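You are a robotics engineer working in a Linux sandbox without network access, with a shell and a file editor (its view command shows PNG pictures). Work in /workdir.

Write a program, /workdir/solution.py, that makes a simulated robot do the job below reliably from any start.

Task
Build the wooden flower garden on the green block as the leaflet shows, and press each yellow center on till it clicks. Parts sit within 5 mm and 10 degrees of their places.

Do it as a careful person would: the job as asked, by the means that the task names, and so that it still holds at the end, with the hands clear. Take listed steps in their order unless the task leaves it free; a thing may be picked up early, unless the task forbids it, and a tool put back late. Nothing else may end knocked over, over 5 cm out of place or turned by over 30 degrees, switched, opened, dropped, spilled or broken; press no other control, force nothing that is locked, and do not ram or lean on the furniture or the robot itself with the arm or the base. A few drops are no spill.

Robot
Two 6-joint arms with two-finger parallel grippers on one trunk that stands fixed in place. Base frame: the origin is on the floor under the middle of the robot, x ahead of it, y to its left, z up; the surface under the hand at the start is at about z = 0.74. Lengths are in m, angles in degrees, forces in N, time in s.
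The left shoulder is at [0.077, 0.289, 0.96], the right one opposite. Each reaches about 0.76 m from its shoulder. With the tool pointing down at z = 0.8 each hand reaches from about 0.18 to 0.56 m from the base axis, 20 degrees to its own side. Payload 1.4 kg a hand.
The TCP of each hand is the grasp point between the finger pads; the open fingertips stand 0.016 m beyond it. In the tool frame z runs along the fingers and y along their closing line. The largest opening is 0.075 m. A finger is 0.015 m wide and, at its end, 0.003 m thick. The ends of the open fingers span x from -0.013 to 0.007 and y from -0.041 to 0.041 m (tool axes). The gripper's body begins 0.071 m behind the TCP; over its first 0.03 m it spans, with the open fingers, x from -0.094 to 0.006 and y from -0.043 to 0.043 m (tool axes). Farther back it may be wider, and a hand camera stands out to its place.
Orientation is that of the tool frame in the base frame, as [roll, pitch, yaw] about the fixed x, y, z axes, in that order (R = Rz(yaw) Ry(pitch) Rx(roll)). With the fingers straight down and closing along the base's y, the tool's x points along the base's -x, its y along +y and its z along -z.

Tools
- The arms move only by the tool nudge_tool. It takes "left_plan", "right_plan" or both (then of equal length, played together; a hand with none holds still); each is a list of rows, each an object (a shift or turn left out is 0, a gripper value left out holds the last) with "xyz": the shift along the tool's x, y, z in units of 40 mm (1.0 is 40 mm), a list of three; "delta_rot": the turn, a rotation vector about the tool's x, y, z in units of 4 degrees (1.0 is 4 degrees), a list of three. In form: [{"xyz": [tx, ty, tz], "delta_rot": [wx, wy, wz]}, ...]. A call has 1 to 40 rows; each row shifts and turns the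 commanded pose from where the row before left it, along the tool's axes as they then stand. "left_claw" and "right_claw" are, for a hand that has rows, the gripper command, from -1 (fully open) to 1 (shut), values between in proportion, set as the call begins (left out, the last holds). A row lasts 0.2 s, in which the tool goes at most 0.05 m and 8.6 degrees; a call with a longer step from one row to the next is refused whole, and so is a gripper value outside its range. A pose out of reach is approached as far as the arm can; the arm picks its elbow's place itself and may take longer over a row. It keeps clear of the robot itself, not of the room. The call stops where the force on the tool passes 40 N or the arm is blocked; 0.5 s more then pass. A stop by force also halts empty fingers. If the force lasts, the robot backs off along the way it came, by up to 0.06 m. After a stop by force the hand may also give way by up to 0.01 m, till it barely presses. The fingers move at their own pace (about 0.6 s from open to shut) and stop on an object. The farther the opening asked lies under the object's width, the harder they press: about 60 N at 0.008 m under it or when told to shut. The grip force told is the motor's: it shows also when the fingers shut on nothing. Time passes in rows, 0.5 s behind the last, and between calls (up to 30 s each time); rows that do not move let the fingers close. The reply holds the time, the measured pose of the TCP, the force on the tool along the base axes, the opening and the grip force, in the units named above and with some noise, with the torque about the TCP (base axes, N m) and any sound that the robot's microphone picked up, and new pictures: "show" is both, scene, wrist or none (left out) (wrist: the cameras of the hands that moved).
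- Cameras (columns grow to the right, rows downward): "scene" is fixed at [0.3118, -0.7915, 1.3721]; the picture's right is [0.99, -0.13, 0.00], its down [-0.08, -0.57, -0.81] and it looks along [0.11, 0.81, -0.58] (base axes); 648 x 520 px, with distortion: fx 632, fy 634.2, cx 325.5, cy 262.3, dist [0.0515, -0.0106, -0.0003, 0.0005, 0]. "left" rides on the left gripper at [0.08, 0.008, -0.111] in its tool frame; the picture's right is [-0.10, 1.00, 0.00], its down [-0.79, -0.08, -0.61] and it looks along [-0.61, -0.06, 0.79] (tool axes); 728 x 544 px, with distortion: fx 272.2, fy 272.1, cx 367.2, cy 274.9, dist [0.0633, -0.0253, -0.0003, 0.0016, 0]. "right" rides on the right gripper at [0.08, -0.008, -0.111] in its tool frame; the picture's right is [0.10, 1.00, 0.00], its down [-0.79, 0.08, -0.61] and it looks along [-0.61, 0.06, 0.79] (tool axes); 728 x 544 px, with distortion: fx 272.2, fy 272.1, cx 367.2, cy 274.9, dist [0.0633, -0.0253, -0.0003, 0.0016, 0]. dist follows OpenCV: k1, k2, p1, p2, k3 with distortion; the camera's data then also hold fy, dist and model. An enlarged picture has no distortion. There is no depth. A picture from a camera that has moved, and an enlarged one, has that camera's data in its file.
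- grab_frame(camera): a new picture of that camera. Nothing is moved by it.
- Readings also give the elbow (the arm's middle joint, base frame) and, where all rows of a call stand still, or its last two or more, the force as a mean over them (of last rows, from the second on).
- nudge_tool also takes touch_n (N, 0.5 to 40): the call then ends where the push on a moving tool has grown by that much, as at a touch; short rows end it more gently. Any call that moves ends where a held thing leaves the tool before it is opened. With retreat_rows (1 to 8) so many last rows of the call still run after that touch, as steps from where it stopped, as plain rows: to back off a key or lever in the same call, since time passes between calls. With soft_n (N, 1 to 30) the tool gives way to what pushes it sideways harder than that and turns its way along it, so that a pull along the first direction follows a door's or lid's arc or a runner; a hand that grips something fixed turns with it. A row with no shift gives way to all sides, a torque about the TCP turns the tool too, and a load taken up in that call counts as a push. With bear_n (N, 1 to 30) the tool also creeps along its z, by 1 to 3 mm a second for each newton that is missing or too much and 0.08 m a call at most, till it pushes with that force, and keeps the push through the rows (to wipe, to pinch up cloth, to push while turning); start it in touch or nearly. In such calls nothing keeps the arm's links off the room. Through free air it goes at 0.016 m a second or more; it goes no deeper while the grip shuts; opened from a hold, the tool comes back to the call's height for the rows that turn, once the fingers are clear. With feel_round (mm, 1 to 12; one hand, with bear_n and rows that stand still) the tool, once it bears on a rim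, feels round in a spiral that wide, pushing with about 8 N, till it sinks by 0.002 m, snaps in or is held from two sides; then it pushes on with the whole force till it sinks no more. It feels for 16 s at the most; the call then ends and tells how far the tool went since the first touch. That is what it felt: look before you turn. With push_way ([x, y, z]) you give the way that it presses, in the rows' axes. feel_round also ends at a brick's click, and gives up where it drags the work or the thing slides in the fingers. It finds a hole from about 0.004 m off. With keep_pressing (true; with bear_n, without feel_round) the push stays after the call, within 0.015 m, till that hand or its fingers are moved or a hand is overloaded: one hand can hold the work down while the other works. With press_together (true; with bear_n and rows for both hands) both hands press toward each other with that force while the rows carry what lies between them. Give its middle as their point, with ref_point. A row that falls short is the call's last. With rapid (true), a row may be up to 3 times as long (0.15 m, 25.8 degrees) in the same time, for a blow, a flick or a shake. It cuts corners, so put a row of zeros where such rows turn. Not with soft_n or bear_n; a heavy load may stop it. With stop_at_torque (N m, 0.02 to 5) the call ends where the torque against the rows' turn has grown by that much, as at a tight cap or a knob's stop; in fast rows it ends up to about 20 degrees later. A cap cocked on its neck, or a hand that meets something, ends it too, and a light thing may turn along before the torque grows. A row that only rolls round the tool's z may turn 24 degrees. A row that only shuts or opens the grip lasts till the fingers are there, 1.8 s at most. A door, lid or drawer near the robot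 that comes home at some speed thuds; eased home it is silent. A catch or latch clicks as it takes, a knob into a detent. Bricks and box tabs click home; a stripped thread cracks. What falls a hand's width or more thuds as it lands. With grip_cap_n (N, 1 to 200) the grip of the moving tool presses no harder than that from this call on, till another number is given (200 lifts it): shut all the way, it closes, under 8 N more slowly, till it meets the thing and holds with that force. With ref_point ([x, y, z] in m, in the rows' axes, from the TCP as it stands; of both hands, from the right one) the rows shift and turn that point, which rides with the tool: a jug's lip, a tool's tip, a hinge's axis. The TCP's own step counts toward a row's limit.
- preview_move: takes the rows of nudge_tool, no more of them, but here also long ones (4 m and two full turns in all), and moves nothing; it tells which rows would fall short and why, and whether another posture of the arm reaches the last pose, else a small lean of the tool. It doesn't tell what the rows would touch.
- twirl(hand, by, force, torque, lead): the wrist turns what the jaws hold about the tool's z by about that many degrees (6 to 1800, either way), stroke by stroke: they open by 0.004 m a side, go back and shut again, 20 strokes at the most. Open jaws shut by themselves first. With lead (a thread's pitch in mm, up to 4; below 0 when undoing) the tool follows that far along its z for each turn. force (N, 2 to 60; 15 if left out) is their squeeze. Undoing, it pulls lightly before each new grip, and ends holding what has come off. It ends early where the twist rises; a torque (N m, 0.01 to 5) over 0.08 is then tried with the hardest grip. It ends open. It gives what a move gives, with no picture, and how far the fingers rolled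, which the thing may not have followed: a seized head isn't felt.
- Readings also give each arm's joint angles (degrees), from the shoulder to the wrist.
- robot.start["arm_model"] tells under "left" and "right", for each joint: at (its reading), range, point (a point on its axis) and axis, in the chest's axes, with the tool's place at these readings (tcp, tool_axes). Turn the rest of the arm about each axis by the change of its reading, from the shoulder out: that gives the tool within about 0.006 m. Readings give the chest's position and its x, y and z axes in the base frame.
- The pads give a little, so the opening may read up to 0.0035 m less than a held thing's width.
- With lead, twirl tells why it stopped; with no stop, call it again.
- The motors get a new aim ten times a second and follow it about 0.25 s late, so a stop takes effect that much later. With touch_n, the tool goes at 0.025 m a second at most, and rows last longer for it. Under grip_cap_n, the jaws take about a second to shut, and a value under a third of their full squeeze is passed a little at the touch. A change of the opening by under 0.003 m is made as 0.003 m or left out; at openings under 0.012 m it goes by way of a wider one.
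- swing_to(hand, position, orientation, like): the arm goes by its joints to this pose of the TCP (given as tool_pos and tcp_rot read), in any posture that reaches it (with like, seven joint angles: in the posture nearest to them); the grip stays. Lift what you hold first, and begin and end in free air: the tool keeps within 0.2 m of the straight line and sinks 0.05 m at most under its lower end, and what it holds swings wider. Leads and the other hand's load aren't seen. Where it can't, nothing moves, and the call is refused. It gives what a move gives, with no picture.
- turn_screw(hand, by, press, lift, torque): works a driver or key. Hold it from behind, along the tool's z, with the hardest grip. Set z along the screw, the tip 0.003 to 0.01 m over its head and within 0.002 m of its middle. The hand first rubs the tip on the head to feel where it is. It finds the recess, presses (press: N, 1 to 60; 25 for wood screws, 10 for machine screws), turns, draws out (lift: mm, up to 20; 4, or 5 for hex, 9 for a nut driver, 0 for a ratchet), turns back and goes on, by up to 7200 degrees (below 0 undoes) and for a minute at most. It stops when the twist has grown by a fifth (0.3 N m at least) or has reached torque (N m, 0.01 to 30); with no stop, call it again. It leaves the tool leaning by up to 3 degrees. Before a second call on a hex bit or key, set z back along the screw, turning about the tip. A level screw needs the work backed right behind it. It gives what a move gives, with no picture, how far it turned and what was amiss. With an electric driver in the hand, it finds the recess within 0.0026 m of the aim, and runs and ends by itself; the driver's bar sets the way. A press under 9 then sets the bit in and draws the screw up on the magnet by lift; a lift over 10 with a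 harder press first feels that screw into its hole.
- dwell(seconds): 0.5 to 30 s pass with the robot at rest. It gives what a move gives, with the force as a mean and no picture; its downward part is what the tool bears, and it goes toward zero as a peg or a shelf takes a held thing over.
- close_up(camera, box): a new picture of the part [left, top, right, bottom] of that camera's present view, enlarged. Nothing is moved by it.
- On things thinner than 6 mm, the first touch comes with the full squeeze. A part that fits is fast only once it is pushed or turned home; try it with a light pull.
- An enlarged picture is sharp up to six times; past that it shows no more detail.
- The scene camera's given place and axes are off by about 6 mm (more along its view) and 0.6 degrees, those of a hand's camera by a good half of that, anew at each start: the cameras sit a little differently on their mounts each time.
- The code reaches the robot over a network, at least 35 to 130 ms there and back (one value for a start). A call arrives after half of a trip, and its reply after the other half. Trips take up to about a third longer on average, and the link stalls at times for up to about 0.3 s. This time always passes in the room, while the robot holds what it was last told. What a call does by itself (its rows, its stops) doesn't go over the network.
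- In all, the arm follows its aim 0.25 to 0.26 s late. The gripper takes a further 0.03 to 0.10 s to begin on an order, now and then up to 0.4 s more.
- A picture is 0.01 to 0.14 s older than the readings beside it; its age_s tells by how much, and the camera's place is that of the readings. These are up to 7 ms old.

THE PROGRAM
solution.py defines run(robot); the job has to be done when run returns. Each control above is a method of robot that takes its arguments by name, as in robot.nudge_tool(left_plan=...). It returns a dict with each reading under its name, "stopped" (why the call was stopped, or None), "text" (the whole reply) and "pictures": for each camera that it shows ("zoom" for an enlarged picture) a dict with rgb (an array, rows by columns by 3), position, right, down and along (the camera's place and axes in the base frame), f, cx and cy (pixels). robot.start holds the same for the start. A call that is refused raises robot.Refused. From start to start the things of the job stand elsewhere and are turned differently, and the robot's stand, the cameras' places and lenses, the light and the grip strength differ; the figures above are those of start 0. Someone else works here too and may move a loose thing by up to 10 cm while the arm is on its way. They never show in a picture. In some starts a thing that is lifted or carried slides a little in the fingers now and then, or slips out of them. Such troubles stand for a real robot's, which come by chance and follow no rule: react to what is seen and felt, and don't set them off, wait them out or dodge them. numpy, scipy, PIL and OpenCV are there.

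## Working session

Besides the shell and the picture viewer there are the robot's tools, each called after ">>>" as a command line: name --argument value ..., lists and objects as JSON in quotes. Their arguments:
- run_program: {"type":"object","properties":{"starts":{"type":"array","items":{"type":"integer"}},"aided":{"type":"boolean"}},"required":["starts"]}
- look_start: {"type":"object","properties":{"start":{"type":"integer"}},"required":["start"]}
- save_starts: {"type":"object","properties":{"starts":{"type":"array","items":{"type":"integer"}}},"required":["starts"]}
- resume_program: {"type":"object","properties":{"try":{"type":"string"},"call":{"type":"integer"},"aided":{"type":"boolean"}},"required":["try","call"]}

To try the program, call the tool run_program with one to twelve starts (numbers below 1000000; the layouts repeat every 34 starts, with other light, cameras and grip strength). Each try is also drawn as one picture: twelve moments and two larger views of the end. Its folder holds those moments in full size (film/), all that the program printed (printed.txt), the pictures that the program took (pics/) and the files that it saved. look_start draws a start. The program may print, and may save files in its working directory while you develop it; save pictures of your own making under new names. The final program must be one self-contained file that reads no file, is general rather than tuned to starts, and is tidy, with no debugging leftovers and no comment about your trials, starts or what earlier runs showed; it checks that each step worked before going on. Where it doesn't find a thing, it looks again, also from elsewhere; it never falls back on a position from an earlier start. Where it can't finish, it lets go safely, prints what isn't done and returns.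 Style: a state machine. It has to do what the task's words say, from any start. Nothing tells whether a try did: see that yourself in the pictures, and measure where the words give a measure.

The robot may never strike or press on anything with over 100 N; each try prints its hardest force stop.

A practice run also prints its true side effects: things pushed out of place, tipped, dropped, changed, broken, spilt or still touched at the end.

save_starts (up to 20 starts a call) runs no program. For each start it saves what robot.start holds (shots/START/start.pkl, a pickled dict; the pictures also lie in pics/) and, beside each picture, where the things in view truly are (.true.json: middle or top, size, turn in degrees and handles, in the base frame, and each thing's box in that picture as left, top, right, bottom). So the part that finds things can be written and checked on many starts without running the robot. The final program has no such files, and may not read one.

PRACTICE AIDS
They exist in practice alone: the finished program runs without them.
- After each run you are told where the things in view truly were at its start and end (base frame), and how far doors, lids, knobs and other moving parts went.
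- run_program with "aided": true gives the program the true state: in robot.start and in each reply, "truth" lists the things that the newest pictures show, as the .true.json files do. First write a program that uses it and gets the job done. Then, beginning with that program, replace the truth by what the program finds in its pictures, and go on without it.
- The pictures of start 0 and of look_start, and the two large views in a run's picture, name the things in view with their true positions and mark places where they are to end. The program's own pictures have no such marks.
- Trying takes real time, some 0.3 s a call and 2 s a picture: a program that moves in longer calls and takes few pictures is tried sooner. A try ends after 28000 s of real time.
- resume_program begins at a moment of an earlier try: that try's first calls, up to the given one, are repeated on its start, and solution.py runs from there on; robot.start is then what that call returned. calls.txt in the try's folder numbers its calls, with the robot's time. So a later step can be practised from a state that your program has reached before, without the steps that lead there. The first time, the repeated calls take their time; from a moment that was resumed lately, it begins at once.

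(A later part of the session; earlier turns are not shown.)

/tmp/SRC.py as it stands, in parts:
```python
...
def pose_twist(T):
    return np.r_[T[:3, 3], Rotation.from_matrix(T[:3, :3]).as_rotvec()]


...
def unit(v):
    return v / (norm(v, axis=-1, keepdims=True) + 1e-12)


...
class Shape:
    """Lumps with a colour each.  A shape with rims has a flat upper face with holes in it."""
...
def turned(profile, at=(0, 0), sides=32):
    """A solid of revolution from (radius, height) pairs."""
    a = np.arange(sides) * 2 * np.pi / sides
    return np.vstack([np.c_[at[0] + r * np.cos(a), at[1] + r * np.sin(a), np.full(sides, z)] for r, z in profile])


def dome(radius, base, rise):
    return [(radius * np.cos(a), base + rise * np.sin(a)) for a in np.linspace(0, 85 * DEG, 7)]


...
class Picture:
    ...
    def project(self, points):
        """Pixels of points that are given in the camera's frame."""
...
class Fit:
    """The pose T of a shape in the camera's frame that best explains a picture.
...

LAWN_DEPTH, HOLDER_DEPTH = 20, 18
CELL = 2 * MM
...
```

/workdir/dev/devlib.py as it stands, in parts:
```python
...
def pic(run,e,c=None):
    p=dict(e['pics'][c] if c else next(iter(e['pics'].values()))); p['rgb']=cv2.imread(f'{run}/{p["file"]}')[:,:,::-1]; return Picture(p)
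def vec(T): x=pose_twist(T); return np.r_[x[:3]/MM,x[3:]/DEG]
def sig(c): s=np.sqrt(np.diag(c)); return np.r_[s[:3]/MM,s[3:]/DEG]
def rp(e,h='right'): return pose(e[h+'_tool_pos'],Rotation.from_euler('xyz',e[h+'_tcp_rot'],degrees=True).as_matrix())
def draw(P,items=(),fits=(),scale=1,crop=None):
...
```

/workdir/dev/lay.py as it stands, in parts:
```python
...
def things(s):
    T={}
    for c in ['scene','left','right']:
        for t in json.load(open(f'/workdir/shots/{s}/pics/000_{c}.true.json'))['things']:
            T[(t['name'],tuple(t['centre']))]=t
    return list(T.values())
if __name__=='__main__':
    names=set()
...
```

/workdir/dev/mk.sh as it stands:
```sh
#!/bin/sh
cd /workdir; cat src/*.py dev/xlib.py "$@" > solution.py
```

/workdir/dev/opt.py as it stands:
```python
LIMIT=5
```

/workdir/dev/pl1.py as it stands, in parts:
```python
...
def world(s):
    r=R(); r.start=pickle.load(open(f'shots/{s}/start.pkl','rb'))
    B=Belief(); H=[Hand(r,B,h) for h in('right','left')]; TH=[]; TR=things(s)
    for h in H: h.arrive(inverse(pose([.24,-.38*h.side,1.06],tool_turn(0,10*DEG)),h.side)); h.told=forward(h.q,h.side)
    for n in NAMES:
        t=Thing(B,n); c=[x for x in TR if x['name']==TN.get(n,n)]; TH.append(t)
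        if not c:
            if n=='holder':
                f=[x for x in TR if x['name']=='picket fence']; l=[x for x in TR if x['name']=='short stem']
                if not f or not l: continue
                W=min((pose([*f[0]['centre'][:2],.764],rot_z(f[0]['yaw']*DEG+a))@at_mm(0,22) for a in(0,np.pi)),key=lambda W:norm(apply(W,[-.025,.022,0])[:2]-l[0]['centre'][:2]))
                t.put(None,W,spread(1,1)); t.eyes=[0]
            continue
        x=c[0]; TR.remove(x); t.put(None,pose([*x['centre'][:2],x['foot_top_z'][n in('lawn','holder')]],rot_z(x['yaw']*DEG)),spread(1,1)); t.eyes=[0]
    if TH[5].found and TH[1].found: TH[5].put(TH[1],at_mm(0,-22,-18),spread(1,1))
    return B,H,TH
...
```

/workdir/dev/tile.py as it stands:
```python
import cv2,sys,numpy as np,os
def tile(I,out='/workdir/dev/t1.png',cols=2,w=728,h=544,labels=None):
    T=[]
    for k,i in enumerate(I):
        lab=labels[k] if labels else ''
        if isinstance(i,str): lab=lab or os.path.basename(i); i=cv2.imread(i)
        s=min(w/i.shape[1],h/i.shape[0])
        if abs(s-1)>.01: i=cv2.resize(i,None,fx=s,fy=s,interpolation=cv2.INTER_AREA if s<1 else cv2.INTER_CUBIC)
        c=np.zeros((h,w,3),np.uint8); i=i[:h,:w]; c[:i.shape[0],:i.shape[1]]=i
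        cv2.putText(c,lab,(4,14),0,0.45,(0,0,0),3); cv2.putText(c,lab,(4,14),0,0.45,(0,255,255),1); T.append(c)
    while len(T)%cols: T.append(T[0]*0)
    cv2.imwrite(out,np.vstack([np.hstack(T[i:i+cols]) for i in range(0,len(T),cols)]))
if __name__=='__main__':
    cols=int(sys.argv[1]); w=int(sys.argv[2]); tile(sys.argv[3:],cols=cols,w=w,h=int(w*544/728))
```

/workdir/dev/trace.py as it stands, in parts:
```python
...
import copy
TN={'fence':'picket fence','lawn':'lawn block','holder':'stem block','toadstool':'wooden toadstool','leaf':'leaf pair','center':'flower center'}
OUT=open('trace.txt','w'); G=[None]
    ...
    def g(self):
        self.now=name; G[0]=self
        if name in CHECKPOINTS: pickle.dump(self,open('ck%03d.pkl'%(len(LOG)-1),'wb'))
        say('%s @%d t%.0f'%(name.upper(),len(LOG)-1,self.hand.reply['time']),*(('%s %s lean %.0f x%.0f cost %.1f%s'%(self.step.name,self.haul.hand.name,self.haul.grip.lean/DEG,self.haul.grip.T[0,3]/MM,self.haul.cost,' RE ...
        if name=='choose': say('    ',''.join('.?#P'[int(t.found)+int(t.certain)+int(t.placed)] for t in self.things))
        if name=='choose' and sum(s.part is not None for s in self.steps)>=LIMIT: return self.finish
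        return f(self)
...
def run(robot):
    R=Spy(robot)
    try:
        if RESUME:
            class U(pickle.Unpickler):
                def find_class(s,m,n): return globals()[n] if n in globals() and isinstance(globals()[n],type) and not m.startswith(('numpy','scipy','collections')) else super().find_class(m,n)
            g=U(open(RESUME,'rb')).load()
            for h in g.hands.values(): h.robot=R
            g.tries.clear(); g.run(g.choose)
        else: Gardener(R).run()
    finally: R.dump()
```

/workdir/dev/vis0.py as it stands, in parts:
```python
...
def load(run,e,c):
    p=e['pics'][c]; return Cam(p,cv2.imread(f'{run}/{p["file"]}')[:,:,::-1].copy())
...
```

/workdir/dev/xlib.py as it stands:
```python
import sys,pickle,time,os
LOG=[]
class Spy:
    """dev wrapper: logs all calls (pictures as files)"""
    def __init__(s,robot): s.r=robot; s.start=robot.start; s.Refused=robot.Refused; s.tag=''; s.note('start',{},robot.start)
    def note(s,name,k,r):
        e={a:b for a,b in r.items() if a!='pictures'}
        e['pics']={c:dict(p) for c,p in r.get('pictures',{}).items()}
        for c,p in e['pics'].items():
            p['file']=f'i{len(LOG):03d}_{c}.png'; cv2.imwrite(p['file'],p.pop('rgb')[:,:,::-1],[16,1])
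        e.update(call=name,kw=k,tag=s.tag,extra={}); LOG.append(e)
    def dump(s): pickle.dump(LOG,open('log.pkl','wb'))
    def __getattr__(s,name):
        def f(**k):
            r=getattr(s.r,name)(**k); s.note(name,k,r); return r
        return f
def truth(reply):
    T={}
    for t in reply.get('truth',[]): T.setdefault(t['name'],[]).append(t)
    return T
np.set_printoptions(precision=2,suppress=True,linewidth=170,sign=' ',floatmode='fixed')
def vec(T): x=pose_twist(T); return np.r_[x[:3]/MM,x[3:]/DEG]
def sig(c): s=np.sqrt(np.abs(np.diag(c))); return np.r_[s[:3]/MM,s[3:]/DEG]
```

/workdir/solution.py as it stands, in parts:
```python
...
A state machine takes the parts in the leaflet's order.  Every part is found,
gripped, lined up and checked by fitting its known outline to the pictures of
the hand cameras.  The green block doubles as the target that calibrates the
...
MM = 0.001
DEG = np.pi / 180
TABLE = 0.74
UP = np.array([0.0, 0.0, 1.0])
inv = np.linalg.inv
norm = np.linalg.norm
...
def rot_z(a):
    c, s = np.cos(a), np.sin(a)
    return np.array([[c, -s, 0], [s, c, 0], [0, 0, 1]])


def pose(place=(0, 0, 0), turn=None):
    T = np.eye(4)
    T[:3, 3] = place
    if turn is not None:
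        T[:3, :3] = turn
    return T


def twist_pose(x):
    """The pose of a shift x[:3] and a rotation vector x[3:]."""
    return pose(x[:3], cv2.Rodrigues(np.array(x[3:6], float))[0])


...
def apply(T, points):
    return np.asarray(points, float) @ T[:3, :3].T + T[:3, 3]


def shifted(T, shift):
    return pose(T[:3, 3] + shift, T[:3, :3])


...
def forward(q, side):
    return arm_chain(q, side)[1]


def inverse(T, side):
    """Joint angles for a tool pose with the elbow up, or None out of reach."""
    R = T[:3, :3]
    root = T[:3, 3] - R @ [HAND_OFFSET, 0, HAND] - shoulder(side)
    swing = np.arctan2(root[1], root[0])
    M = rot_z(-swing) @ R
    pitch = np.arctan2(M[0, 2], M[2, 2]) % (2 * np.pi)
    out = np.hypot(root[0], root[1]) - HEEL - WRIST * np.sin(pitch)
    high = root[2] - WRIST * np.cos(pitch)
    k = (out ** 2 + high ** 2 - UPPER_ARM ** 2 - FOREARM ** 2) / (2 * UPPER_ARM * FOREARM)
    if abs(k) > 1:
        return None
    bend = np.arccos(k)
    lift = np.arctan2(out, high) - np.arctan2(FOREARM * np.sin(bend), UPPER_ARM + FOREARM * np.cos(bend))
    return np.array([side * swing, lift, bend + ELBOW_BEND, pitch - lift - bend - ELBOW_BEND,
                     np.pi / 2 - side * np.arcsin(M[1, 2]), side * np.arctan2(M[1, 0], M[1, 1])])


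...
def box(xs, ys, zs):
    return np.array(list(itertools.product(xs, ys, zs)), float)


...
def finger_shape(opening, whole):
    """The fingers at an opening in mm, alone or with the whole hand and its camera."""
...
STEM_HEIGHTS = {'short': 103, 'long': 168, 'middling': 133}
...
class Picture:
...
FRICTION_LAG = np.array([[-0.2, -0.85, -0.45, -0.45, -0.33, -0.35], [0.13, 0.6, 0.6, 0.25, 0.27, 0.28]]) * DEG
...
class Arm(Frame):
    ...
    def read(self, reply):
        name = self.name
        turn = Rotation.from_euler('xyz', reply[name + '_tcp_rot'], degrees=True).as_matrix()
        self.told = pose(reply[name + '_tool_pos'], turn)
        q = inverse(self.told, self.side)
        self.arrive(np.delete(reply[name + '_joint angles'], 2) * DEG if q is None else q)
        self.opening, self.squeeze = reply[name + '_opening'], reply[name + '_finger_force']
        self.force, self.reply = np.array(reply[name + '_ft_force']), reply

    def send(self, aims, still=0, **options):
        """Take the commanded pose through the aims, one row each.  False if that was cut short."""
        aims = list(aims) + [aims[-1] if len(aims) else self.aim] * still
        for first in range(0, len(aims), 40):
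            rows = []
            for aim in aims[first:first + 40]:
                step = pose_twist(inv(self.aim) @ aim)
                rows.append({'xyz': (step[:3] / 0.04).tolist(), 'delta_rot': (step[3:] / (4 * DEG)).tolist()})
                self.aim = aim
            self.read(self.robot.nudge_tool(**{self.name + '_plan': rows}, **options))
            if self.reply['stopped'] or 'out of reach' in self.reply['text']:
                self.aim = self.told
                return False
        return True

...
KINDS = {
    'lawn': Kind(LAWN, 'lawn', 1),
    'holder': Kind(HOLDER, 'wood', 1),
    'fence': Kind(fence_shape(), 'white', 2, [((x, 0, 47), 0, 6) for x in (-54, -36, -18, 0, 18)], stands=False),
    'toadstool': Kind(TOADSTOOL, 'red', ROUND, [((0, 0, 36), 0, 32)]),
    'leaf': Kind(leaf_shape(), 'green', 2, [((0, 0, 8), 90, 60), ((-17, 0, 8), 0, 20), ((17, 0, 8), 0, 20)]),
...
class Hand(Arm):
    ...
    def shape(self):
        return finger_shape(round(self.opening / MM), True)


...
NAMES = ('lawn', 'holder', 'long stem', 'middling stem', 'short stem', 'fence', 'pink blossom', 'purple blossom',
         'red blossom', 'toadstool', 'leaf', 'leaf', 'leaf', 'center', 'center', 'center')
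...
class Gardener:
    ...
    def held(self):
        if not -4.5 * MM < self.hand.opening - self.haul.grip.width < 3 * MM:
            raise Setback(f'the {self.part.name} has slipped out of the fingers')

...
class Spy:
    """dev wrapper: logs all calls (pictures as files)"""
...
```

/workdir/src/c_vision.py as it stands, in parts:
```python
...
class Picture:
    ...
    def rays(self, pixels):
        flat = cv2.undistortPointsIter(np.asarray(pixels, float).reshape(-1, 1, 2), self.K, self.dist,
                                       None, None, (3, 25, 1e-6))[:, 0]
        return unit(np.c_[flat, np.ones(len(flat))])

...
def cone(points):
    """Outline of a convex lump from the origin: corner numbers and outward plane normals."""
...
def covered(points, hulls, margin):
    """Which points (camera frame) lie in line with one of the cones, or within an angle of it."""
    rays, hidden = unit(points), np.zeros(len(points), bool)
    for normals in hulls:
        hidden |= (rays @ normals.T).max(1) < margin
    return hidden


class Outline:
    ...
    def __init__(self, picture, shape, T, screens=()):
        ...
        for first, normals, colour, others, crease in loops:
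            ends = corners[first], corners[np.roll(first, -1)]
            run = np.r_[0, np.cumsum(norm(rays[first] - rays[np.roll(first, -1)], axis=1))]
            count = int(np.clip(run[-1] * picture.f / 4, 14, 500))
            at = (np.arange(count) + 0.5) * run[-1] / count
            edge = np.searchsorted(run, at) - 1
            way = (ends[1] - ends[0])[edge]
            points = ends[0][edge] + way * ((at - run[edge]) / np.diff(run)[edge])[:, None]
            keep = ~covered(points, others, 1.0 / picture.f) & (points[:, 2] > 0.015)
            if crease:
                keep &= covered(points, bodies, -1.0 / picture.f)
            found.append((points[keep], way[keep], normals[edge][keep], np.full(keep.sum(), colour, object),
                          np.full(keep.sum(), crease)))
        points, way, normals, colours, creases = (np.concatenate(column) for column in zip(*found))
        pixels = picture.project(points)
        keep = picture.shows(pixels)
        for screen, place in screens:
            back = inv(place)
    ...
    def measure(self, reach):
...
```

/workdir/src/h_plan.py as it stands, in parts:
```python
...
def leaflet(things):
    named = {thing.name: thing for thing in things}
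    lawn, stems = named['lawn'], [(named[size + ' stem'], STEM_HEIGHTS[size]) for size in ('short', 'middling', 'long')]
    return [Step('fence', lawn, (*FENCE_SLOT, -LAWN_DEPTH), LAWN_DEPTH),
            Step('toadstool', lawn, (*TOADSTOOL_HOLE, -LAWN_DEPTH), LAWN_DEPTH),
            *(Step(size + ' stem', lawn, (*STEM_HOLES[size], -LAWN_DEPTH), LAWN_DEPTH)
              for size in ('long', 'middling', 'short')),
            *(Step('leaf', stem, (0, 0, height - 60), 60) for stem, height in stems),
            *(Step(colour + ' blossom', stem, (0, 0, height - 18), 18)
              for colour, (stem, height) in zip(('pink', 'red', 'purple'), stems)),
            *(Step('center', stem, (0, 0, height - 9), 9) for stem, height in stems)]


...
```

```bash
cd /workdir && python3 - <<'EOF'
p='dev/trace.py'; s=open(p).read()
a=s.index('            class U('); b=s.index('            for h in g.hands')
s=s[:a]+"            g=pickle.load(open(RESUME,'rb'))\n"+s[b:]
s=s.replace("    R=Spy(robot)\n","    import types; m=types.ModuleType(__name__); m.__dict__.update(globals()); sys.modules[__name__]=m\n    R=Spy(robot)\n")
open(p,'w').write(s)
EOF
cat > dev/mock.py <<'EOF'
# crude offline robot (no physics) to shake out programming errors: python3 dev/mock.py START [event...]
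from devlib import *
from lay import things
import runpy,shutil
TN={'fence':'picket fence','lawn':'lawn block','holder':'stem block','toadstool':'wooden toadstool','leaf':'leaf pair','center':'flower center'}
RGB=dict(purple=(130,60,180),pink=(240,120,170),red=(200,35,35),wood=(205,150,90),yellow=(230,190,30),lawn=(140,180,80),green=(35,110,45),white=(235,232,225),dark=(35,35,35))
class Refused(Exception): pass
class Mock:
    Refused=Refused
    def __init__(s,n,hook=None):
        st=pickle.load(open(f'/workdir/shots/{n}/start.pkl','rb')); TR=things(n); s.t=0; s.hook=hook; s.n=0
        s.T={h:rp(st,h) for h in('left','right')}; s.op={h:.075 for h in s.T}; s.held={h:None for h in s.T}; s.M={h:inv(s.T[h])@Picture(st['pictures'][h]).told for h in s.T}; s.th=[]
        for nm in NAMES:
            x=[x for x in TR if x['name']==TN.get(nm,nm)][0]; TR.remove(x); s.th.append([nm,pose([*x['centre'][:2],x['foot_top_z'][nm in('lawn','holder')]],rot_z(x['yaw']*DEG))])
        s.start=s.reply(['left','right'])
    def shot(s,h,box=None):
        C=s.T[h]@s.M[h]; f,cx,cy=272.,364.,272.
        if box: k=728/(box[2]-box[0]); f,cx,cy=f*k,(cx-box[0])*k,(cy-box[1])*k
        im=np.full((1088,1456,3),150,np.uint8); B=inv(C); polys=[]
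        for sh,T,rank in [(KINDS[n].shape,T,n in('lawn','holder')) for n,T in s.th]+[(finger_shape(round(s.op[h]/MM),False),s.T[h],0)]:
            p=apply(B@T,sh.points)
            if p[:,2].min()<.004: continue
            px=np.int32(np.clip((p[:,:2]/p[:,2:]*f+[cx,cy]+.25)*2*16,-3e5,3e5)); d=norm(p,axis=1)
            for l,c in zip(sh.lumps,sh.colours): polys.append((rank*9+d[l].mean(),cv2.convexHull(px[l]),np.array(RGB[c])*(.75 if sh.rims else 1)))
            for l in sh.tops: polys.append((rank*8+d.min()-.001,cv2.convexHull(px[l]),np.array(RGB[sh.colours[0]])))
            for l in sh.rims: polys.append((rank*7+d.min()-.002,cv2.convexHull(px[l]),np.array(RGB[sh.colours[0]])*.2))
        for _,p,c in sorted(polys,key=lambda x:-x[0]): cv2.fillConvexPoly(im,p,tuple(map(float,c)),8,4)
        return dict(rgb=cv2.resize(im,(728,544),interpolation=cv2.INTER_AREA),position=C[:3,3],right=C[:3,0],down=C[:3,1],along=C[:3,2],f=f,cx=cx,cy=cy)
    def reply(s,show=(),text=''):
        r=dict(time=s.t,stopped=None,text=text,pictures={h:s.shot(h) for h in show})
        for h,T in s.T.items():
            r.update({h+'_tool_pos':T[:3,3].tolist(),h+'_tcp_rot':Rotation.from_matrix(T[:3,:3]).as_euler('xyz',degrees=True).tolist(),h+'_opening':s.op[h],h+'_finger_force':0,h+'_ft_force':[0,0,0]})
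        return r
    def grab_frame(s,camera): return dict(text='',stopped=None,pictures={camera:s.shot(camera)})
    def close_up(s,camera,box): return dict(text='',stopped=None,pictures={'zoom':s.shot(camera,box)})
    def nudge_tool(s,show=None,**k):
        h='left' if 'left_plan' in k else 'right'; side=1 if h=='right' else -1; text=''; s.n+=1
        if not hasattr(s,'aim'): s.aim=dict(s.T); s.q={g:inverse(s.T[g],1 if g=='right' else -1) for g in s.T}
        assert 1<=len(k[h+'_plan'])<=40
        if s.hook: s.hook(s,h)
        if h+'_claw' in k:
            c=k[h+'_claw']; assert -1<=c<=1; s.op[h]=(1-c)/2*.075; s.held[h]=None
            for t in s.th[2:]:
                p=apply(inv(s.T[h])@t[1],KINDS[t[0]].shape.cloud); p=p[(np.abs(p[:,0])<.006)&(np.abs(p[:,2]-.008)<.008)&(np.abs(p[:,1])<.0375)]
                if len(p) and np.ptp(p[:,1])>s.op[h]: s.op[h]=np.ptp(p[:,1])-.001; s.held[h]=(t,shifted(inv(s.T[h])@t[1],[0,-(p[:,1].max()+p[:,1].min())/2,0])); break
        for row in k[h+'_plan']:
            x=np.r_[np.array(row['xyz'])*.04,np.array(row['delta_rot'])*4*DEG]; assert norm(x[:3])<=.05 and norm(x[3:])<=8.6*DEG,x
            s.aim[h]=s.aim[h]@twist_pose(x); c=inverse(s.aim[h],side); s.t+=.2
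            if c is None: text='out of reach'; s.aim[h]=s.T[h]; break
            q=np.clip(s.q[h],c-FRICTION_LAG[1],c-FRICTION_LAG[0]); T=forward(q,side)
            if s.held[h]:
                t,L=s.held[h]; W=T@L; floor=TABLE-(KINDS[t[0]].shape.points@W[2,:3]).min()
                for n,o in s.th:
                    if o is t[1]: continue
                    d=apply(inv(o),W[:3,3])
                    if n=='lawn' and abs(d[0])<.11 and abs(d[1])<.05: floor=max(floor,.746)
                    if 'stem' in n and norm(d[:2])<.02 and t[0][-4:] in('leaf','ssom','nter'): floor=max(floor,o[2,3]+(STEM_HEIGHTS[n[:-5]]-{'leaf':60,'ssom':18,'nter':9}[t[0][-4:]])*MM)
                if W[2,3]<floor:
                    if W[2,3]<floor-.02 and t[0]=='center': text='a click'
                    T=shifted(s.T[h],min(floor-t[1][2,3],0)*UP); q=inverse(T,side)
                t[1]=T@L
            s.q[h],s.T[h]=q,T
        s.t+=.5
        return s.reply([h] if show else (),text)
if __name__=='__main__':
    n=int(sys.argv[1]); d=f'/workdir/runs/mock{n}'; shutil.rmtree(d,ignore_errors=True); os.makedirs(d); os.chdir(d)
    hook=None
    if len(sys.argv)>2: exec(open(sys.argv[2]).read())
    m=Mock(n,hook); t0=time.time(); runpy.run_path('/workdir/solution.py')['run'](m)
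    print('calls',m.n,'sim %.0f real %.0f'%(m.t,time.time()-t0)); print([(n[:3],*np.int32(np.round(apply(inv(m.th[0][1]),T[:3,3])/MM)).tolist()) for n,T in m.th[2:]])
EOF
echo "LIMIT=99" > dev/opt.py; sh dev/mk.sh dev/trace.py dev/opt.py; export OMP_NUM_THREADS=1; python3 dev/mock.py 0 2>&1 | tail -12; grep -v '^    [#@]' runs/mock0/trace.txt | cut -c1-60 | tr '\n' ';' | cut -c1-2500
```

```text
setback: the fingers missed the long stem
calls 47 sim 85 real 22
[('lon', 209, 48, -20), ('mid', 256, -39, -20), ('sho', 233, 4, -20), ('fen', -34, -35, -20), ('pin', -316, 149, -26), ('pur', -204, -81, -26), ('red', 24, 142, -26), ('toa', 77, -30, -26), ('lea', -233, 195, -26), ('lea', -281, 9, -26), ('lea', -49, 177, -26), ('cen', -85, -112, -26), ('cen', -78, 117, -26), ('cen', -261, -46, -26)]
SURVEY @0 t0;CHOOSE @10 t23;     ################;APPROACH @10 t23 fence right lean 15 x15 cost 3.8;GRIP @13 t28;CARRY @17 t34;SIGHT @18 t37;ENTER @19 t37;SEAT @24 t44;RELEASE @26 t47;CHECK @29 t52;CHOOSE @29 t52;     #####P##########;APPROACH @29 t52 toadstool right lean 22 x-4 cost 1.8;GRIP @31 t55;CARRY @35 t61;SIGHT @36 t64;ENTER @37 t64;SEAT @42 t70;RELEASE @44 t73;CHECK @47 t78;CHOOSE @47 t78;     #####P###P######;APPROACH @47 t78 long stem right lean 22 x-4 cost 0.1;GRIP @49 t81;RECOVER @52 t85 the fingers missed the long stem;
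```

```bash
cd /workdir && python3 - <<'EOF'
p='dev/mock.py'; s=open(p).read()
s=s.replace("if len(p) and np.ptp(p[:,1])>s.op[h]: s.op[h]=np.ptp(p[:,1])-.001;","if len(p) and c>.9: s.op[h]=min((w[2]*MM for w in KINDS[t[0]].holds),key=lambda w:abs(w-np.ptp(p[:,1])))-.001;")
s=s.replace("KINDS[t[0]].shape.cloud); p=","dense(KINDS[t[0]].shape)); p=")
s=s.replace("class Refused","@functools.lru_cache(None)\ndef dense(sh): return (np.random.default_rng(0).dirichlet([.7]*3,60)@np.vstack([h.points[h.simplices] for h in sh.hulls])).reshape(-1,3)\nclass Refused")
open(p,'w').write(s)
EOF
export OMP_NUM_THREADS=1; python3 dev/mock.py 0 2>&1 | tail -12; grep -E '^(APP|REC|SEAR)' runs/mock0/trace.txt | cut -c10-70 | tr '\n' ';' | cut -c1-2500
```

```text
setback: the lawn is not in sight
calls 188 sim 342 real 49
[('lon', 1, 29, -20), ('mid', 76, 28, -20), ('sho', -74, 29, -20), ('fen', -34, -35, -20), ('pin', -95, 11, 37), ('pur', 0, 29, 163), ('red', 75, 29, 95), ('toa', 77, -30, -26), ('lea', 81, 8, 35), ('lea', -75, 29, 23), ('lea', -15, 12, 54), ('cen', -85, -112, -26), ('cen', -78, 117, -26), ('cen', -261, -46, -26)]
@10 t23 fence right lean 15 x15 cost 3.8;@29 t52 toadstool right lean 22 x-4 cost 1.8;@47 t78 long stem right lean 22 x-4 cost 0.1;@65 t105 middling stem right lean 15 x-3 cost 0.4;@83 t131 short stem right lean 15 x-3 cost 0.4;@101 t157 leaf left lean 22 x-0 cost 1.8;@120 t190 leaf left lean 29 x-0 cost 5.8 RELAY;@130 t205 leaf right lean 22 x-0 cost 1.3;@149 t238 leaf left lean 41 x-0 cost 4.0;@166 t271 pink blossom left lean 29 x-0 cost 0.6;@184 t297 red blossom right lean 15 x-0 cost 2.3;@203 t328 purple blossom right lean 22 x-0 cost 0.6;210 t342 the lawn is not in sight;
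```

```bash
cd /workdir && echo "LIMIT=5" > dev/opt.py; sh dev/mk.sh dev/trace.py dev/opt.py
```

```text
(no output)
```

>>> run_program --starts '[0,2]' --aided true

```text
start 0: the program ran to its end; ended at 173 s after 60 calls; force stops 0; side effects: none; picture: runs/013_start0/film.png
truly, at the start (base frame, m): lawn block middle [0.384, -0.113, 0.753], turned -87.0 degrees; short stem middle [0.4, -0.345, 0.797], turned -149.0 degrees; leaf pair middle [0.567, 0.13, 0.744], turned 92.0 degrees; pink blossom middle [0.516, 0.21, 0.744], turned -164.0 degrees; long stem middle [0.443, -0.319, 0.83], turned -149.0 degrees; leaf pair middle [0.378, 0.168, 0.744], turned 109.0 degrees; purple blossom middle [0.292, 0.086, 0.744], turned -86.0 degrees; middling stem middle [0.358, -0.371, 0.812], turned -149.0 degrees; leaf pair middle [0.558, -0.055, 0.744], turned 23.0 degrees; red blossom middle [0.527, -0.13, 0.744], turned 14.0 degrees; picket fence middle [0.356, -0.321, 0.776], turned -149.0 degrees; wooden toadstool middle [0.552, -0.23, 0.766], turned -2.0 degrees; flower center middle [0.268, -0.034, 0.748], turned 86.0 degrees; flower center middle [0.497, -0.029, 0.748], turned 60.0 degrees; flower center middle [0.324, 0.145, 0.748], turned 16.0 degrees; stem block middle [0.367, -0.34, 0.752], turned -149.0 degrees
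truly, at the end (base frame, m): lawn block middle [0.384, -0.113, 0.753], turned -87.0 degrees; short stem middle [0.4, -0.345, 0.797], turned -149.0 degrees; leaf pair middle [0.567, 0.13, 0.744], turned 92.0 degrees; pink blossom middle [0.516, 0.21, 0.744], turned -164.0 degrees; long stem middle [0.443, -0.319, 0.83], turned -149.0 degrees; leaf pair middle [0.378, 0.168, 0.744], turned 109.0 degrees; purple blossom middle [0.292, 0.086, 0.744], turned -86.0 degrees; middling stem middle [0.358, -0.371, 0.812], turned -149.0 degrees; leaf pair middle [0.558, -0.055, 0.744], turned 23.0 degrees; red blossom middle [0.527, -0.13, 0.744], turned 14.0 degrees; picket fence middle [0.347, -0.08, 0.778], turned -87.0 degrees; wooden toadstool middle [0.552, -0.23, 0.766], turned -2.0 degrees; flower center middle [0.268, -0.034, 0.748], turned 86.0 degrees; flower center middle [0.497, -0.029, 0.748], turned 60.0 degrees; flower center middle [0.324, 0.145, 0.748], turned 16.0 degrees; worn pad middle [0.3, 0.345, 0.744], turned 180.0 degrees

start 2: the program ran to its end; ended at 116 s after 47 calls; force stops 0; side effects: none; picture: runs/013_start2/film.png
truly, at the start (base frame, m): lawn block middle [0.339, -0.107, 0.753], turned 78.0 degrees; short stem middle [0.349, -0.348, 0.797], turned 167.0 degrees; leaf pair middle [0.272, 0.177, 0.744], turned -33.0 degrees; pink blossom middle [0.333, 0.095, 0.744], turned 175.0 degrees; long stem middle [0.398, -0.359, 0.83], turned 167.0 degrees; leaf pair middle [0.469, 0.035, 0.744], turned -5.0 degrees; purple blossom middle [0.508, 0.139, 0.744], turned -9.0 degrees; middling stem middle [0.3, -0.337, 0.812], turned 167.0 degrees; leaf pair middle [0.572, -0.25, 0.744], turned -111.0 degrees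; red blossom middle [0.477, -0.125, 0.744], turned 140.0 degrees; picket fence middle [0.334, -0.3, 0.776], turned 167.0 degrees; wooden toadstool middle [0.475, -0.267, 0.766], turned -6.0 degrees; flower center middle [0.393, 0.047, 0.748], turned 43.0 degrees; flower center middle [0.272, 0.261, 0.748], turned -152.0 degrees; flower center middle [0.496, -0.029, 0.748], turned 4.0 degrees; stem block middle [0.329, -0.321, 0.752], turned 167.0 degrees
truly, at the end (base frame, m): lawn block middle [0.339, -0.107, 0.753], turned 78.0 degrees; short stem middle [0.349, -0.347, 0.797], turned 167.0 degrees; leaf pair middle [0.272, 0.177, 0.744], turned -33.0 degrees; pink blossom middle [0.333, 0.095, 0.744], turned 175.0 degrees; long stem middle [0.398, -0.358, 0.83], turned 167.0 degrees; leaf pair middle [0.469, 0.035, 0.744], turned -5.0 degrees; purple blossom middle [0.508, 0.139, 0.744], turned -9.0 degrees; middling stem middle [0.3, -0.336, 0.812], turned 167.0 degrees; leaf pair middle [0.572, -0.25, 0.744], turned -111.0 degrees; red blossom middle [0.477, -0.125, 0.744], turned 140.0 degrees; picket fence middle [0.366, -0.148, 0.778], turned -102.0 degrees; wooden toadstool middle [0.475, -0.267, 0.766], turned -6.0 degrees; flower center middle [0.393, 0.047, 0.748], turned 43.0 degrees; flower center middle [0.272, 0.261, 0.748], turned -152.0 degrees; flower center middle [0.496, -0.029, 0.748], turned 4.0 degrees; worn pad middle [0.25, 0.345, 0.744], turned 180.0 degrees
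```

```bash
cd /workdir && cat > dev/tr.sh <<'EOF'
# sh dev/tr.sh RUN FROM_REGEX NLINES
awk -v p="$2" '$0~p{f=1} f' /workdir/runs/$1/trace.txt | head -${3:-50} | cut -c1-170 | sed 's/^    / /'
EOF
sh dev/tr.sh 013_start0 ^CHOOSE 75
```

```text
CHOOSE @15 t55
  #########?######
APPROACH @15 t55 fence right lean 15 x15 cost 2.6
 #16 fit lawn f272 sup 0.99 n229 d[-0.0 0.8 -0.2 0.0 -0.0 0.0] s[0.37 0.19 0.31 0.11 0.08 0.06]
 #16 FAIL fence f272 sup 0.50 n3 d[-0.0 0.0 -0.0 -0.1 -0.0 -0.0] s[0.32 0.51 0.46 0.57 0.26 0.24]
 #17 fit fence f561 sup 0.80 n32 d[0.0 -0.1 -0.0 -0.1 -0.0 -0.1] s[0.30 0.27 0.38 0.28 0.24 0.07]
GRIP @17 t59
 @18 t61 off [373.5 -312.3 843.2] F [0.2 -0.4 1.1] op 24.0 sq 0  
 @19 t63 off [374.6 -312.5 803.6] F [-0.8 0.0 1.1] op 24.0 sq 0  
 @20 t64 off [374.2 -312.7 803.1] F [-0.3 0.9 1.2] op 5.1 sq 60  
 @21 t66 off [242.6 -7.5 43.1] F [-0.6 -0.4 -0.9] op 5.1 sq 60  
CARRY @21 t66
SIGHT @22 t70
 #22 fit lawn f272 sup 1.00 n145 d[-1.4 -0.6 0.8 0.0 0.3 -0.0] s[0.14 0.07 0.21 0.14 0.08 0.05]
 #22 fit fence f272 sup 0.89 n68 d[-0.0 -0.4 0.1 -0.2 -0.1 0.2] s[0.21 0.10 0.43 0.13 0.22 0.09]
 #23 fit fence f586 sup 0.87 n149 d[0.1 0.2 0.0 -0.1 -0.1 0.0] s[0.10 0.05 0.33 0.07 0.18 0.04]
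 #23 fit lawn f586 sup 0.98 n260 d[0.0 -0.1 0.2 -0.1 0.1 0.0] s[0.09 0.05 0.14 0.11 0.06 0.03]
ENTER @23 t70
 @24 t72 off [0.5 1.4 33.0] F [-0.8 -0.3 -0.3] op 5.1 sq 60  
 @25 t73 off [-0.5 0.6 22.9] F [-0.5 -0.3 1.1] op 5.1 sq 60  
 @26 t75 off [2.0 -3.0 29.9] F [-0.3 0.9 -1.4] op 5.1 sq 60  
 @27 t76 off [-0.3 -0.5 22.2] F [-0.8 -1.0 0.3] op 5.1 sq 60  
 @28 t78 off [-0.5 -0.2 13.5] F [-0.5 0.3 0.5] op 5.1 sq 60  
SEAT @28 t78
 @29 t79 off [-0.4 0.0 2.6] F [-1.9 -1.4 6.5] op 5.1 sq 60  
 @30 t81 off [-0.1 -0.6 2.0] F [-0.6 0.7 9.5] op 5.1 sq 60  
RELEASE @30 t81
 @31 t83 off [-0.5 -0.3 2.4] F [-1.4 -0.9 -0.2] op 5.1 sq 60  
 @32 t84 off [-0.6 -0.1 2.6] F [0.4 0.1 -0.5] op 15.0 sq 0  
 @33 t86 off [356.9 -65.0 850.9] F [0.7 -0.2 0.1] op 15.0 sq 0  
CHECK @33 t86
 #33 fit lawn f272 sup 1.00 n135 d[-1.2 -0.2 0.2 0.0 0.1 0.1] s[0.17 0.07 0.22 0.12 0.09 0.05]
 #33 fit fence f272 sup 0.81 n26 d[-0.1 0.0 0.1 0.0 -0.5 -0.1] s[0.26 0.21 0.27 0.23 0.40 0.08]
CHOOSE @33 t86
  #####P###?######
APPROACH @33 t86 toadstool right lean 22 x-4 cost 1.7
 #34 FAIL lawn f272 sup 0.00 n0 d[-0.0 0.0 0.0 0.0 0.0 -0.0] s[0.85 0.89 0.62 0.19 0.15 0.17]
 #34 fit toadstool f272 sup 0.91 n40 d[-0.2 -0.7 0.4 0.0 -0.0 2.0] s[0.44 0.13 0.45 0.17 0.19 4.32]
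 #35 FAIL toadstool f1544 sup 0.64 n168 d[-0.5 0.1 0.3 0.0 0.0 0.5] s[0.27 0.07 0.33 0.11 0.13 1.81]
CHOOSE @35 t91
  #####P###.######
SEARCH @35 t91
 #36 fit lawn f272 sup 0.99 n182 d[0.3 -0.0 -0.2 0.0 -0.0 -0.0] s[0.16 0.24 0.30 0.11 0.10 0.09]
 #36 FAIL toadstool f272 sup 0.35 n7 d[12.3 12.0 0.0 0.0 0.0 1.0] s[3.55 4.34 0.48 0.18 0.18 24.34]
 #36 FAIL toadstool f272 sup 0.35 n7 d[3.7 12.3 0.0 0.0 0.0 0.1] s[4.53 4.56 0.47 0.18 0.18 24.67]
 #36 FAIL toadstool f272 sup 0.40 n8 d[5.8 -16.4 -0.0 0.0 0.0 0.4] s[3.83 4.51 0.49 0.18 0.18 24.05]
 #36 FAIL toadstool f272 sup 0.40 n8 d[12.2 6.7 0.0 0.0 0.0 0.2] s[3.26 5.99 0.50 0.18 0.18 24.75]
 #37 fit lawn f272 sup 0.91 n158 d[-0.4 -0.4 -0.0 -0.0 0.1 0.0] s[0.21 0.23 0.29 0.11 0.09 0.09]
 #37 FAIL toadstool f272 sup 0.32 n6 d[5.3 12.2 0.0 0.0 -0.0 0.0] s[5.16 8.52 0.43 0.18 0.18 24.92]
 #37 FAIL toadstool f272 sup 0.20 n4 d[3.3 6.4 0.0 0.0 0.0 -0.0] s[4.40 7.75 0.46 0.18 0.18 24.81]
 #37 FAIL toadstool f272 sup 0.24 n5 d[4.2 22.3 0.0 0.0 0.0 -0.2] s[5.40 8.47 0.43 0.18 0.18 24.88]
 #37 fit toadstool f272 sup 0.70 n14 d[11.0 2.0 0.0 -0.0 0.0 4.2] s[1.12 0.76 0.45 0.18 0.18 20.29]
 #37 FAIL toadstool f272 sup 0.60 n12 d[11.1 2.0 0.0 -0.0 0.0 4.0] s[1.09 0.72 0.45 0.18 0.18 20.58]
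 #38 fit lawn f272 sup 0.96 n182 d[0.5 -0.1 -0.2 -0.0 -0.0 -0.1] s[0.22 0.14 0.32 0.11 0.09 0.07]
 #38 FAIL toadstool f272 sup 0.14 n3 d[0.7 8.4 0.0 0.0 0.0 -0.1] s[7.85 18.22 0.42 0.18 0.18 24.97]
 #38 fit toadstool f272 sup 0.83 n15 d[6.7 4.3 -0.0 0.0 0.0 7.3] s[0.74 0.53 0.45 0.18 0.18 18.42]
 #38 fit toadstool f272 sup 0.78 n14 d[6.8 4.2 -0.0 0.0 0.0 8.4] s[0.73 0.58 0.45 0.18 0.18 18.14]
 #39 fit lawn f272 sup 1.00 n165 d[-0.2 -0.3 -0.0 -0.1 0.0 -0.0] s[0.12 0.12 0.30 0.11 0.10 0.06]
 #39 FAIL toadstool f272 sup 0.67 n10 d[-0.0 -0.0 -0.0 0.0 -0.0 5.2] s[0.57 0.45 0.42 0.18 0.18 12.82]
 #40 fit lawn f272 sup 1.00 n113 d[-0.1 -0.2 0.1 -0.0 0.0 -0.1] s[0.12 0.11 0.29 0.11 0.09 0.06]
 #40 fit toadstool f272 sup 0.70 n14 d[0.1 -0.3 0.0 0.0 -0.0 6.8] s[0.51 0.38 0.43 0.18 0.18 12.70]
CHOOSE @40 t107
  #####P##########
APPROACH @40 t107 toadstool right lean 22 x-4 cost 1.7
 #41 FAIL lawn f272 sup 0.00 n0 d[-0.0 0.0 0.0 0.0 0.0 -0.0] s[0.77 0.81 0.52 0.17 0.14 0.16]
 #41 fit toadstool f272 sup 0.89 n39 d[0.2 -0.6 0.3 0.0 -0.0 6.3] s[0.42 0.17 0.42 0.17 0.18 4.33]
 #42 FAIL toadstool f1579 sup 0.67 n178 d[-0.7 0.4 0.3 0.0 0.0 -0.7] s[0.25 0.10 0.31 0.11 0.12 1.68]
CHOOSE @42 t110
  #####P###.######
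SEARCH @42 t110
 #43 fit lawn f272 sup 0.99 n184 d[0.1 0.1 0.0 0.0 -0.0 -0.0] s[0.17 0.22 0.28 0.10 0.09 0.09]
 #43 FAIL toadstool f272 sup 0.20 n4 d[6.9 4.7 0.0 0.0 0.0 0.1] s[7.43 11.20 0.46 0.18 0.18 24.96]
 #43 FAIL toadstool f272 sup 0.35 n7 d[4.0 11.4 0.0 -0.0 0.0 0.2] s[3.41 3.61 0.45 0.18 0.18 23.93]
 #43 FAIL toadstool f272 sup 0.20 n4 d[5.9 5.4 0.0 0.0 -0.0 -0.0] s[11.36 20.73 0.48 0.18 0.18 24.98]
 #43 FAIL toadstool f272 sup 0.05 n1 d[-0.0 0.0 0.0 0.0 0.0 0.0] s[58.86 53.10 0.50 0.18 0.18 25.00]
```

```bash
cd /workdir && sed -i 's/LAWN_DEPTH, HOLDER_DEPTH = 20, 18/HOLE_DEPTH = 18/; s/LAWN_DEPTH/HOLE_DEPTH/g; s/HOLDER_DEPTH/HOLE_DEPTH/g' src/*.py && sed -i 's/max(floor,.746)/max(floor,.748)/' dev/mock.py && cat > dev/fv.py <<'EOF'
# python3 dev/fv.py [-w WIDTH] RUN:N[:name] ...  redo logged fits with the current code and draw them
from devlib import *
_L={}
def log(run):
    if run not in _L: _L[run]=pickle.load(open(f'/workdir/runs/{run}/log.pkl','rb'))
    return _L[run]
def scr(f): return [(KINDS[n].shape if isinstance(n,str) else finger_shape(n,True),T) for n,T in f['screens']]
def refit(run,n,f,P=None,**k):
    P=P or pic('/workdir/runs/'+run,log(run)[n]); return Fit(P,KINDS[f['name']].shape,f['guess'],f['prior'],scr(f),**k)
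if __name__=='__main__':
    A=sys.argv[1:]; W=480
    if A[0]=='-w': W=int(A[1]); A=A[2:]
    ims=[]
    for a in A:
        run,n,*nm=a.split(':'); n=int(n); e=log(run)[n]; P=pic('/workdir/runs/'+run,e)
        fs=[f for f in e['extra'].get('fits',[]) if not nm or nm[0] in f['name']]; fs=list({f['name']:f for f in fs}.values())
        F=[refit(run,n,f,P,start=f['T'] if np.trace(f['prior'][:3,:3])>4e-4 else None) for f in fs]
        for f,x in zip(fs,F): print(a,f['name'],'sup %.2f n%d'%(x.support,x.count),vec(inv(x.guess)@x.T))
        crop=(0,0,P.width,P.height)
        if nm and fs and P.f<300:
            px=P.project(apply(F[0].T,KINDS[fs[0]['name']].shape.points)); c=(px.max(0)+px.min(0))/2; r=max(np.ptp(px,axis=0).max()*.6,30); c=np.clip(c,[r*4/3,r],[P.width-r*4/3,P.height-r]); crop=(c[0]-r*4/3,c[1]-r,c[0]+r*4/3,c[1]+r)
        k=max(1,round(W/(crop[2]-crop[0])))
        ims.append(cv2.resize(draw(P,fits=F,scale=k,crop=crop),(W,W*3//4),interpolation=cv2.INTER_AREA))
    c=min(len(ims),max(1,1460//W)); ims+=[ims[0]*0]*(-len(ims)%c)
    cv2.imwrite('/workdir/dev/t1.png',np.vstack([np.hstack(ims[i:i+c]) for i in range(0,len(ims),c)]))
EOF
grep -E "toadstool f[0-9]{3,4} " runs/013_start2/trace.txt | grep -v f272 | cut -c1-80; rm -f dev/t1.png; python3 dev/fv.py 013_start0:35 013_start0:39:toad 013_start0:34:toad 013_start0:23 013_start0:16 013_start0:22
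```

```text
    #33 FAIL toadstool f1532 sup 0.65 n166 d[-0.3 0.2 0.1 0.0 0.0 1.1] s[0.21 0.
    #39 FAIL toadstool f1644 sup 0.58 n148 d[-0.2 0.1 0.1 -0.0 0.0 0.3] s[0.21 0
    #46 FAIL toadstool f1557 sup 0.64 n167 d[-0.4 -0.1 0.1 -0.0 0.0 0.8] s[0.23 
013_start0:35 toadstool sup 0.64 n167 [-0.46  0.09  0.31 -0.00  0.02  0.56]
013_start0:39:toad toadstool sup 0.67 n10 [-0.02 -0.05 -0.01  0.01 -0.00  5.20]
013_start0:34:toad toadstool sup 0.91 n40 [-0.20 -0.70  0.36  0.01 -0.00  1.97]
013_start0:23 fence sup 0.87 n149 [ 0.12  0.24  0.04 -0.08 -0.10  0.04]
013_start0:23 lawn sup 0.98 n260 [ 0.04 -0.14  0.21 -0.06  0.15  0.03]
013_start0:16 lawn sup 0.99 n229 [-0.00  0.85 -0.18  0.03 -0.01  0.03]
013_start0:16 fence sup 0.50 n3 [-0.00  0.01 -0.05 -0.05 -0.01 -0.03]
013_start0:22 lawn sup 1.00 n145 [-1.39 -0.57  0.85  0.03  0.33 -0.02]
013_start0:22 fence sup 0.88 n67 [-0.05 -0.45  0.12 -0.22 -0.09  0.18]
```

View /workdir/dev/t1.png

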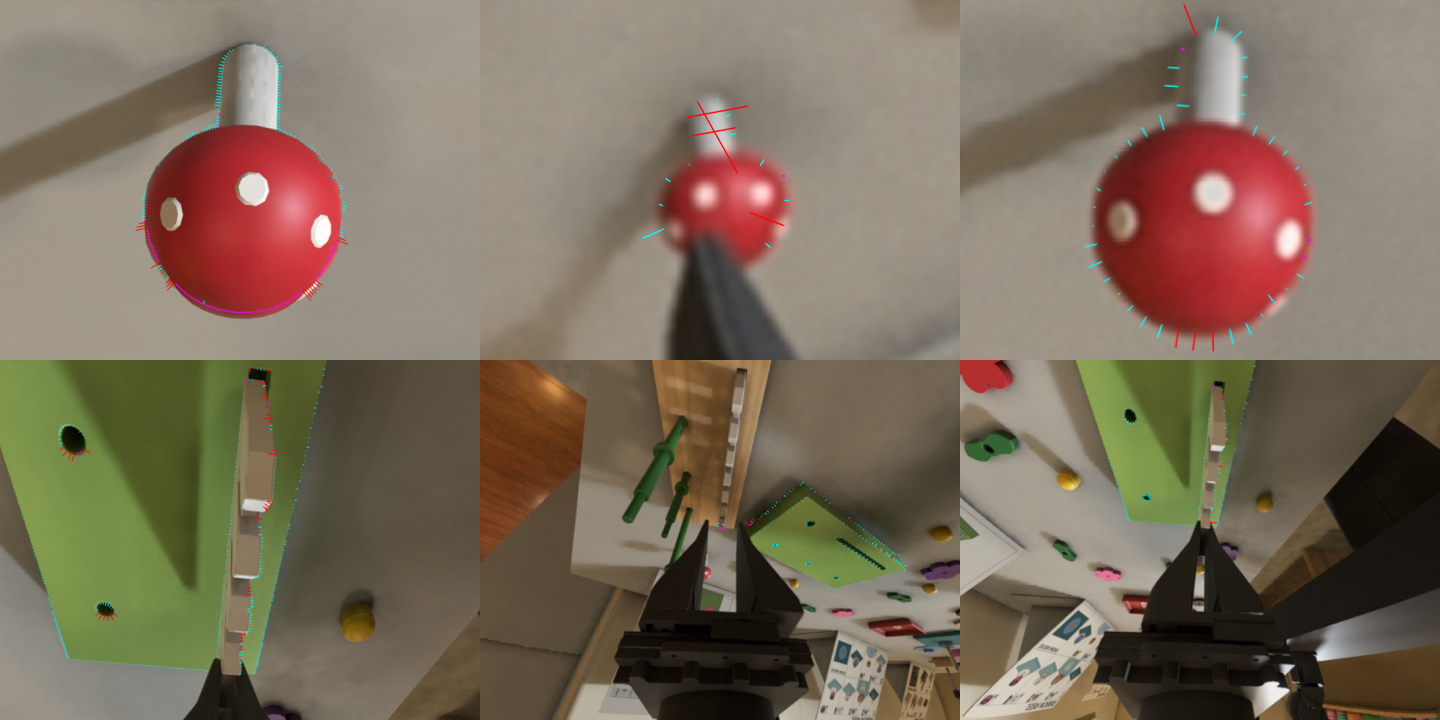

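```bash
cd /workdir && python3 - <<'EOF'
p='src/c_vision.py'; s=open(p).read()
s=s.replace("            keep = ~covered(points, others, 1.0 / picture.f) & (points[:, 2] > 0.015)\n","            beside = unit(points) + normals[edge] * 2 / picture.f\n            keep = ~covered(beside, others, 0) & (points[:, 2] > 0.015)\n")
open(p,'w').write(s)
EOF
cat > dev/sf.py <<'EOF'
from fv import *
def shapefit(items,make,x0,name,reach=9,only=None):
    D=[]
    for run,n in items:
        f=[f for f in log(run)[n]['extra']['fits'] if f['name']==name][0]; P=pic('/workdir/runs/'+run,log(run)[n]); F=refit(run,n,f,P); o=F.outline
        d=o.measure(np.full(len(o.points),float(reach))); ok=np.isfinite(d)&(o.colours!='hole')&~o.creases
        if only: ok&=o.colours==only
        D.append((P,F.T,f['guess'],np.linalg.cholesky(inv(f['prior'])).T,(o.pixels+o.normals*d[:,None])[ok]))
    k=len(x0)
    def res(x):
        sh=make(*x[:k]); out=[(x[:k]-x0)*.3]
        for i,(P,T,G,W,E) in enumerate(D):
            T=T@twist_pose(x[k+6*i:k+6*i+6]*[MM,MM,MM,DEG,DEG,DEG]); c=apply(T,sh.points); r=P.rays(E)
            out+=[np.min([(r@cone(c[l])[1].T).max(1) for l in sh.lumps],0)*P.f/(.2+P.f/4000),3*W@pose_twist(inv(G)@T)]
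        return np.concatenate(out)
    x=np.r_[x0,np.zeros(6*len(D))]; r=least_squares(res,x,loss='soft_l1',diff_step=None,x_scale=1,jac=lambda x:np.transpose([(res(x+e)-res(x-e))/.02 for e in np.eye(len(x))*.01]),max_nfev=25)
    print('params',r.x[:k],'median res %.2f -> %.2f'%(np.median(np.abs(res(x))),np.median(np.abs(r.fun))),'poses',np.abs(r.x[k:].reshape(-1,6)).max(0))
if __name__=='__main__':
    mk=lambda r0,z0,R,zb,rise,rs:Shape(['white','red'],[turned([(rs-.9,0),(rs,1),(rs,34)],sides=20),turned([(r0,z0)]+dome(R,zb,rise),sides=24)])
    shapefit([('013_start0',35),('013_start0',42),('013_start2',33),('013_start2',39),('013_start2',46)],mk,np.array([15,34.2,16,36,16.5,4.9]),'toadstool')
EOF
OMP_NUM_THREADS=1 python3 dev/sf.py
```

```text
params [ 14.93  33.86  16.15  36.27  17.59   5.06] median res 1.74 -> 0.65 poses [ 0.30  0.08  0.23  0.04  0.10  3.20]
```

```bash
cd /workdir && cat > /tmp/x.py <<'EOF'
from sf import *
IT=[('013_start0',35),('013_start0',42),('013_start2',33),('013_start2',39),('013_start2',46)]
def mk(r0,z0,R,zb,top,p,rs,c):
    a=np.linspace(0,85*DEG,9)
    return Shape(['white','red'],[turned([(rs-c,0),(rs,c),(rs,34)],sides=20),turned([(r0,z0)]+list(zip(R*np.cos(a)**p,zb+(top-zb)*np.sin(a)**p)),sides=32)])
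shapefit(IT,lambda r0,z0,R,zb,p,rs,c:mk(r0,z0,R,zb,52,p,rs,c),np.array([15,34.2,16,36,.9,5,.9]),'toadstool')
shapefit(IT,mk,np.array([15,34.2,16,36,53,1,5,.9]),'toadstool')
EOF
cd dev; OMP_NUM_THREADS=1 PYTHONPATH=/workdir/dev python3 /tmp/x.py
```

```text
Traceback (most recent call last):
  File "/tmp/x.py", line 1, in <module>
    from sf import *
  File "/workdir/dev/sf.py", line 1, in <module>
    from fv import *
  File "/workdir/dev/fv.py", line 2, in <module>
    from devlib import *
  File "/workdir/dev/devlib.py", line 4, in <module>
    exec(compile(_src,'/tmp/SRC.py','exec'),globals())
    ~~~~^^^^^^^^^^^^^^^^^^^^^^^^^^^^^^^^^^^^^^^^^^^^^^
  File "/tmp/SRC.py", line 13, in <module>
    import cv2
ModuleNotFoundError: No module named 'cv2'
```

```bash
cd /workdir; cp /tmp/x.py dev/x.py; OMP_NUM_THREADS=1 python3 dev/x.py
```

```text
params [15.05 33.09 16.17 35.33  0.92  4.97 -0.14] median res 0.94 -> 0.62 poses [ 0.89  0.27  0.13  0.06  0.09  1.77]
params [ 15.08  33.96  16.15  36.21  54.24   1.05   5.06   0.80] median res 1.11 -> 0.62 poses [ 0.49  0.14  0.31  0.05  0.10  3.36]
```

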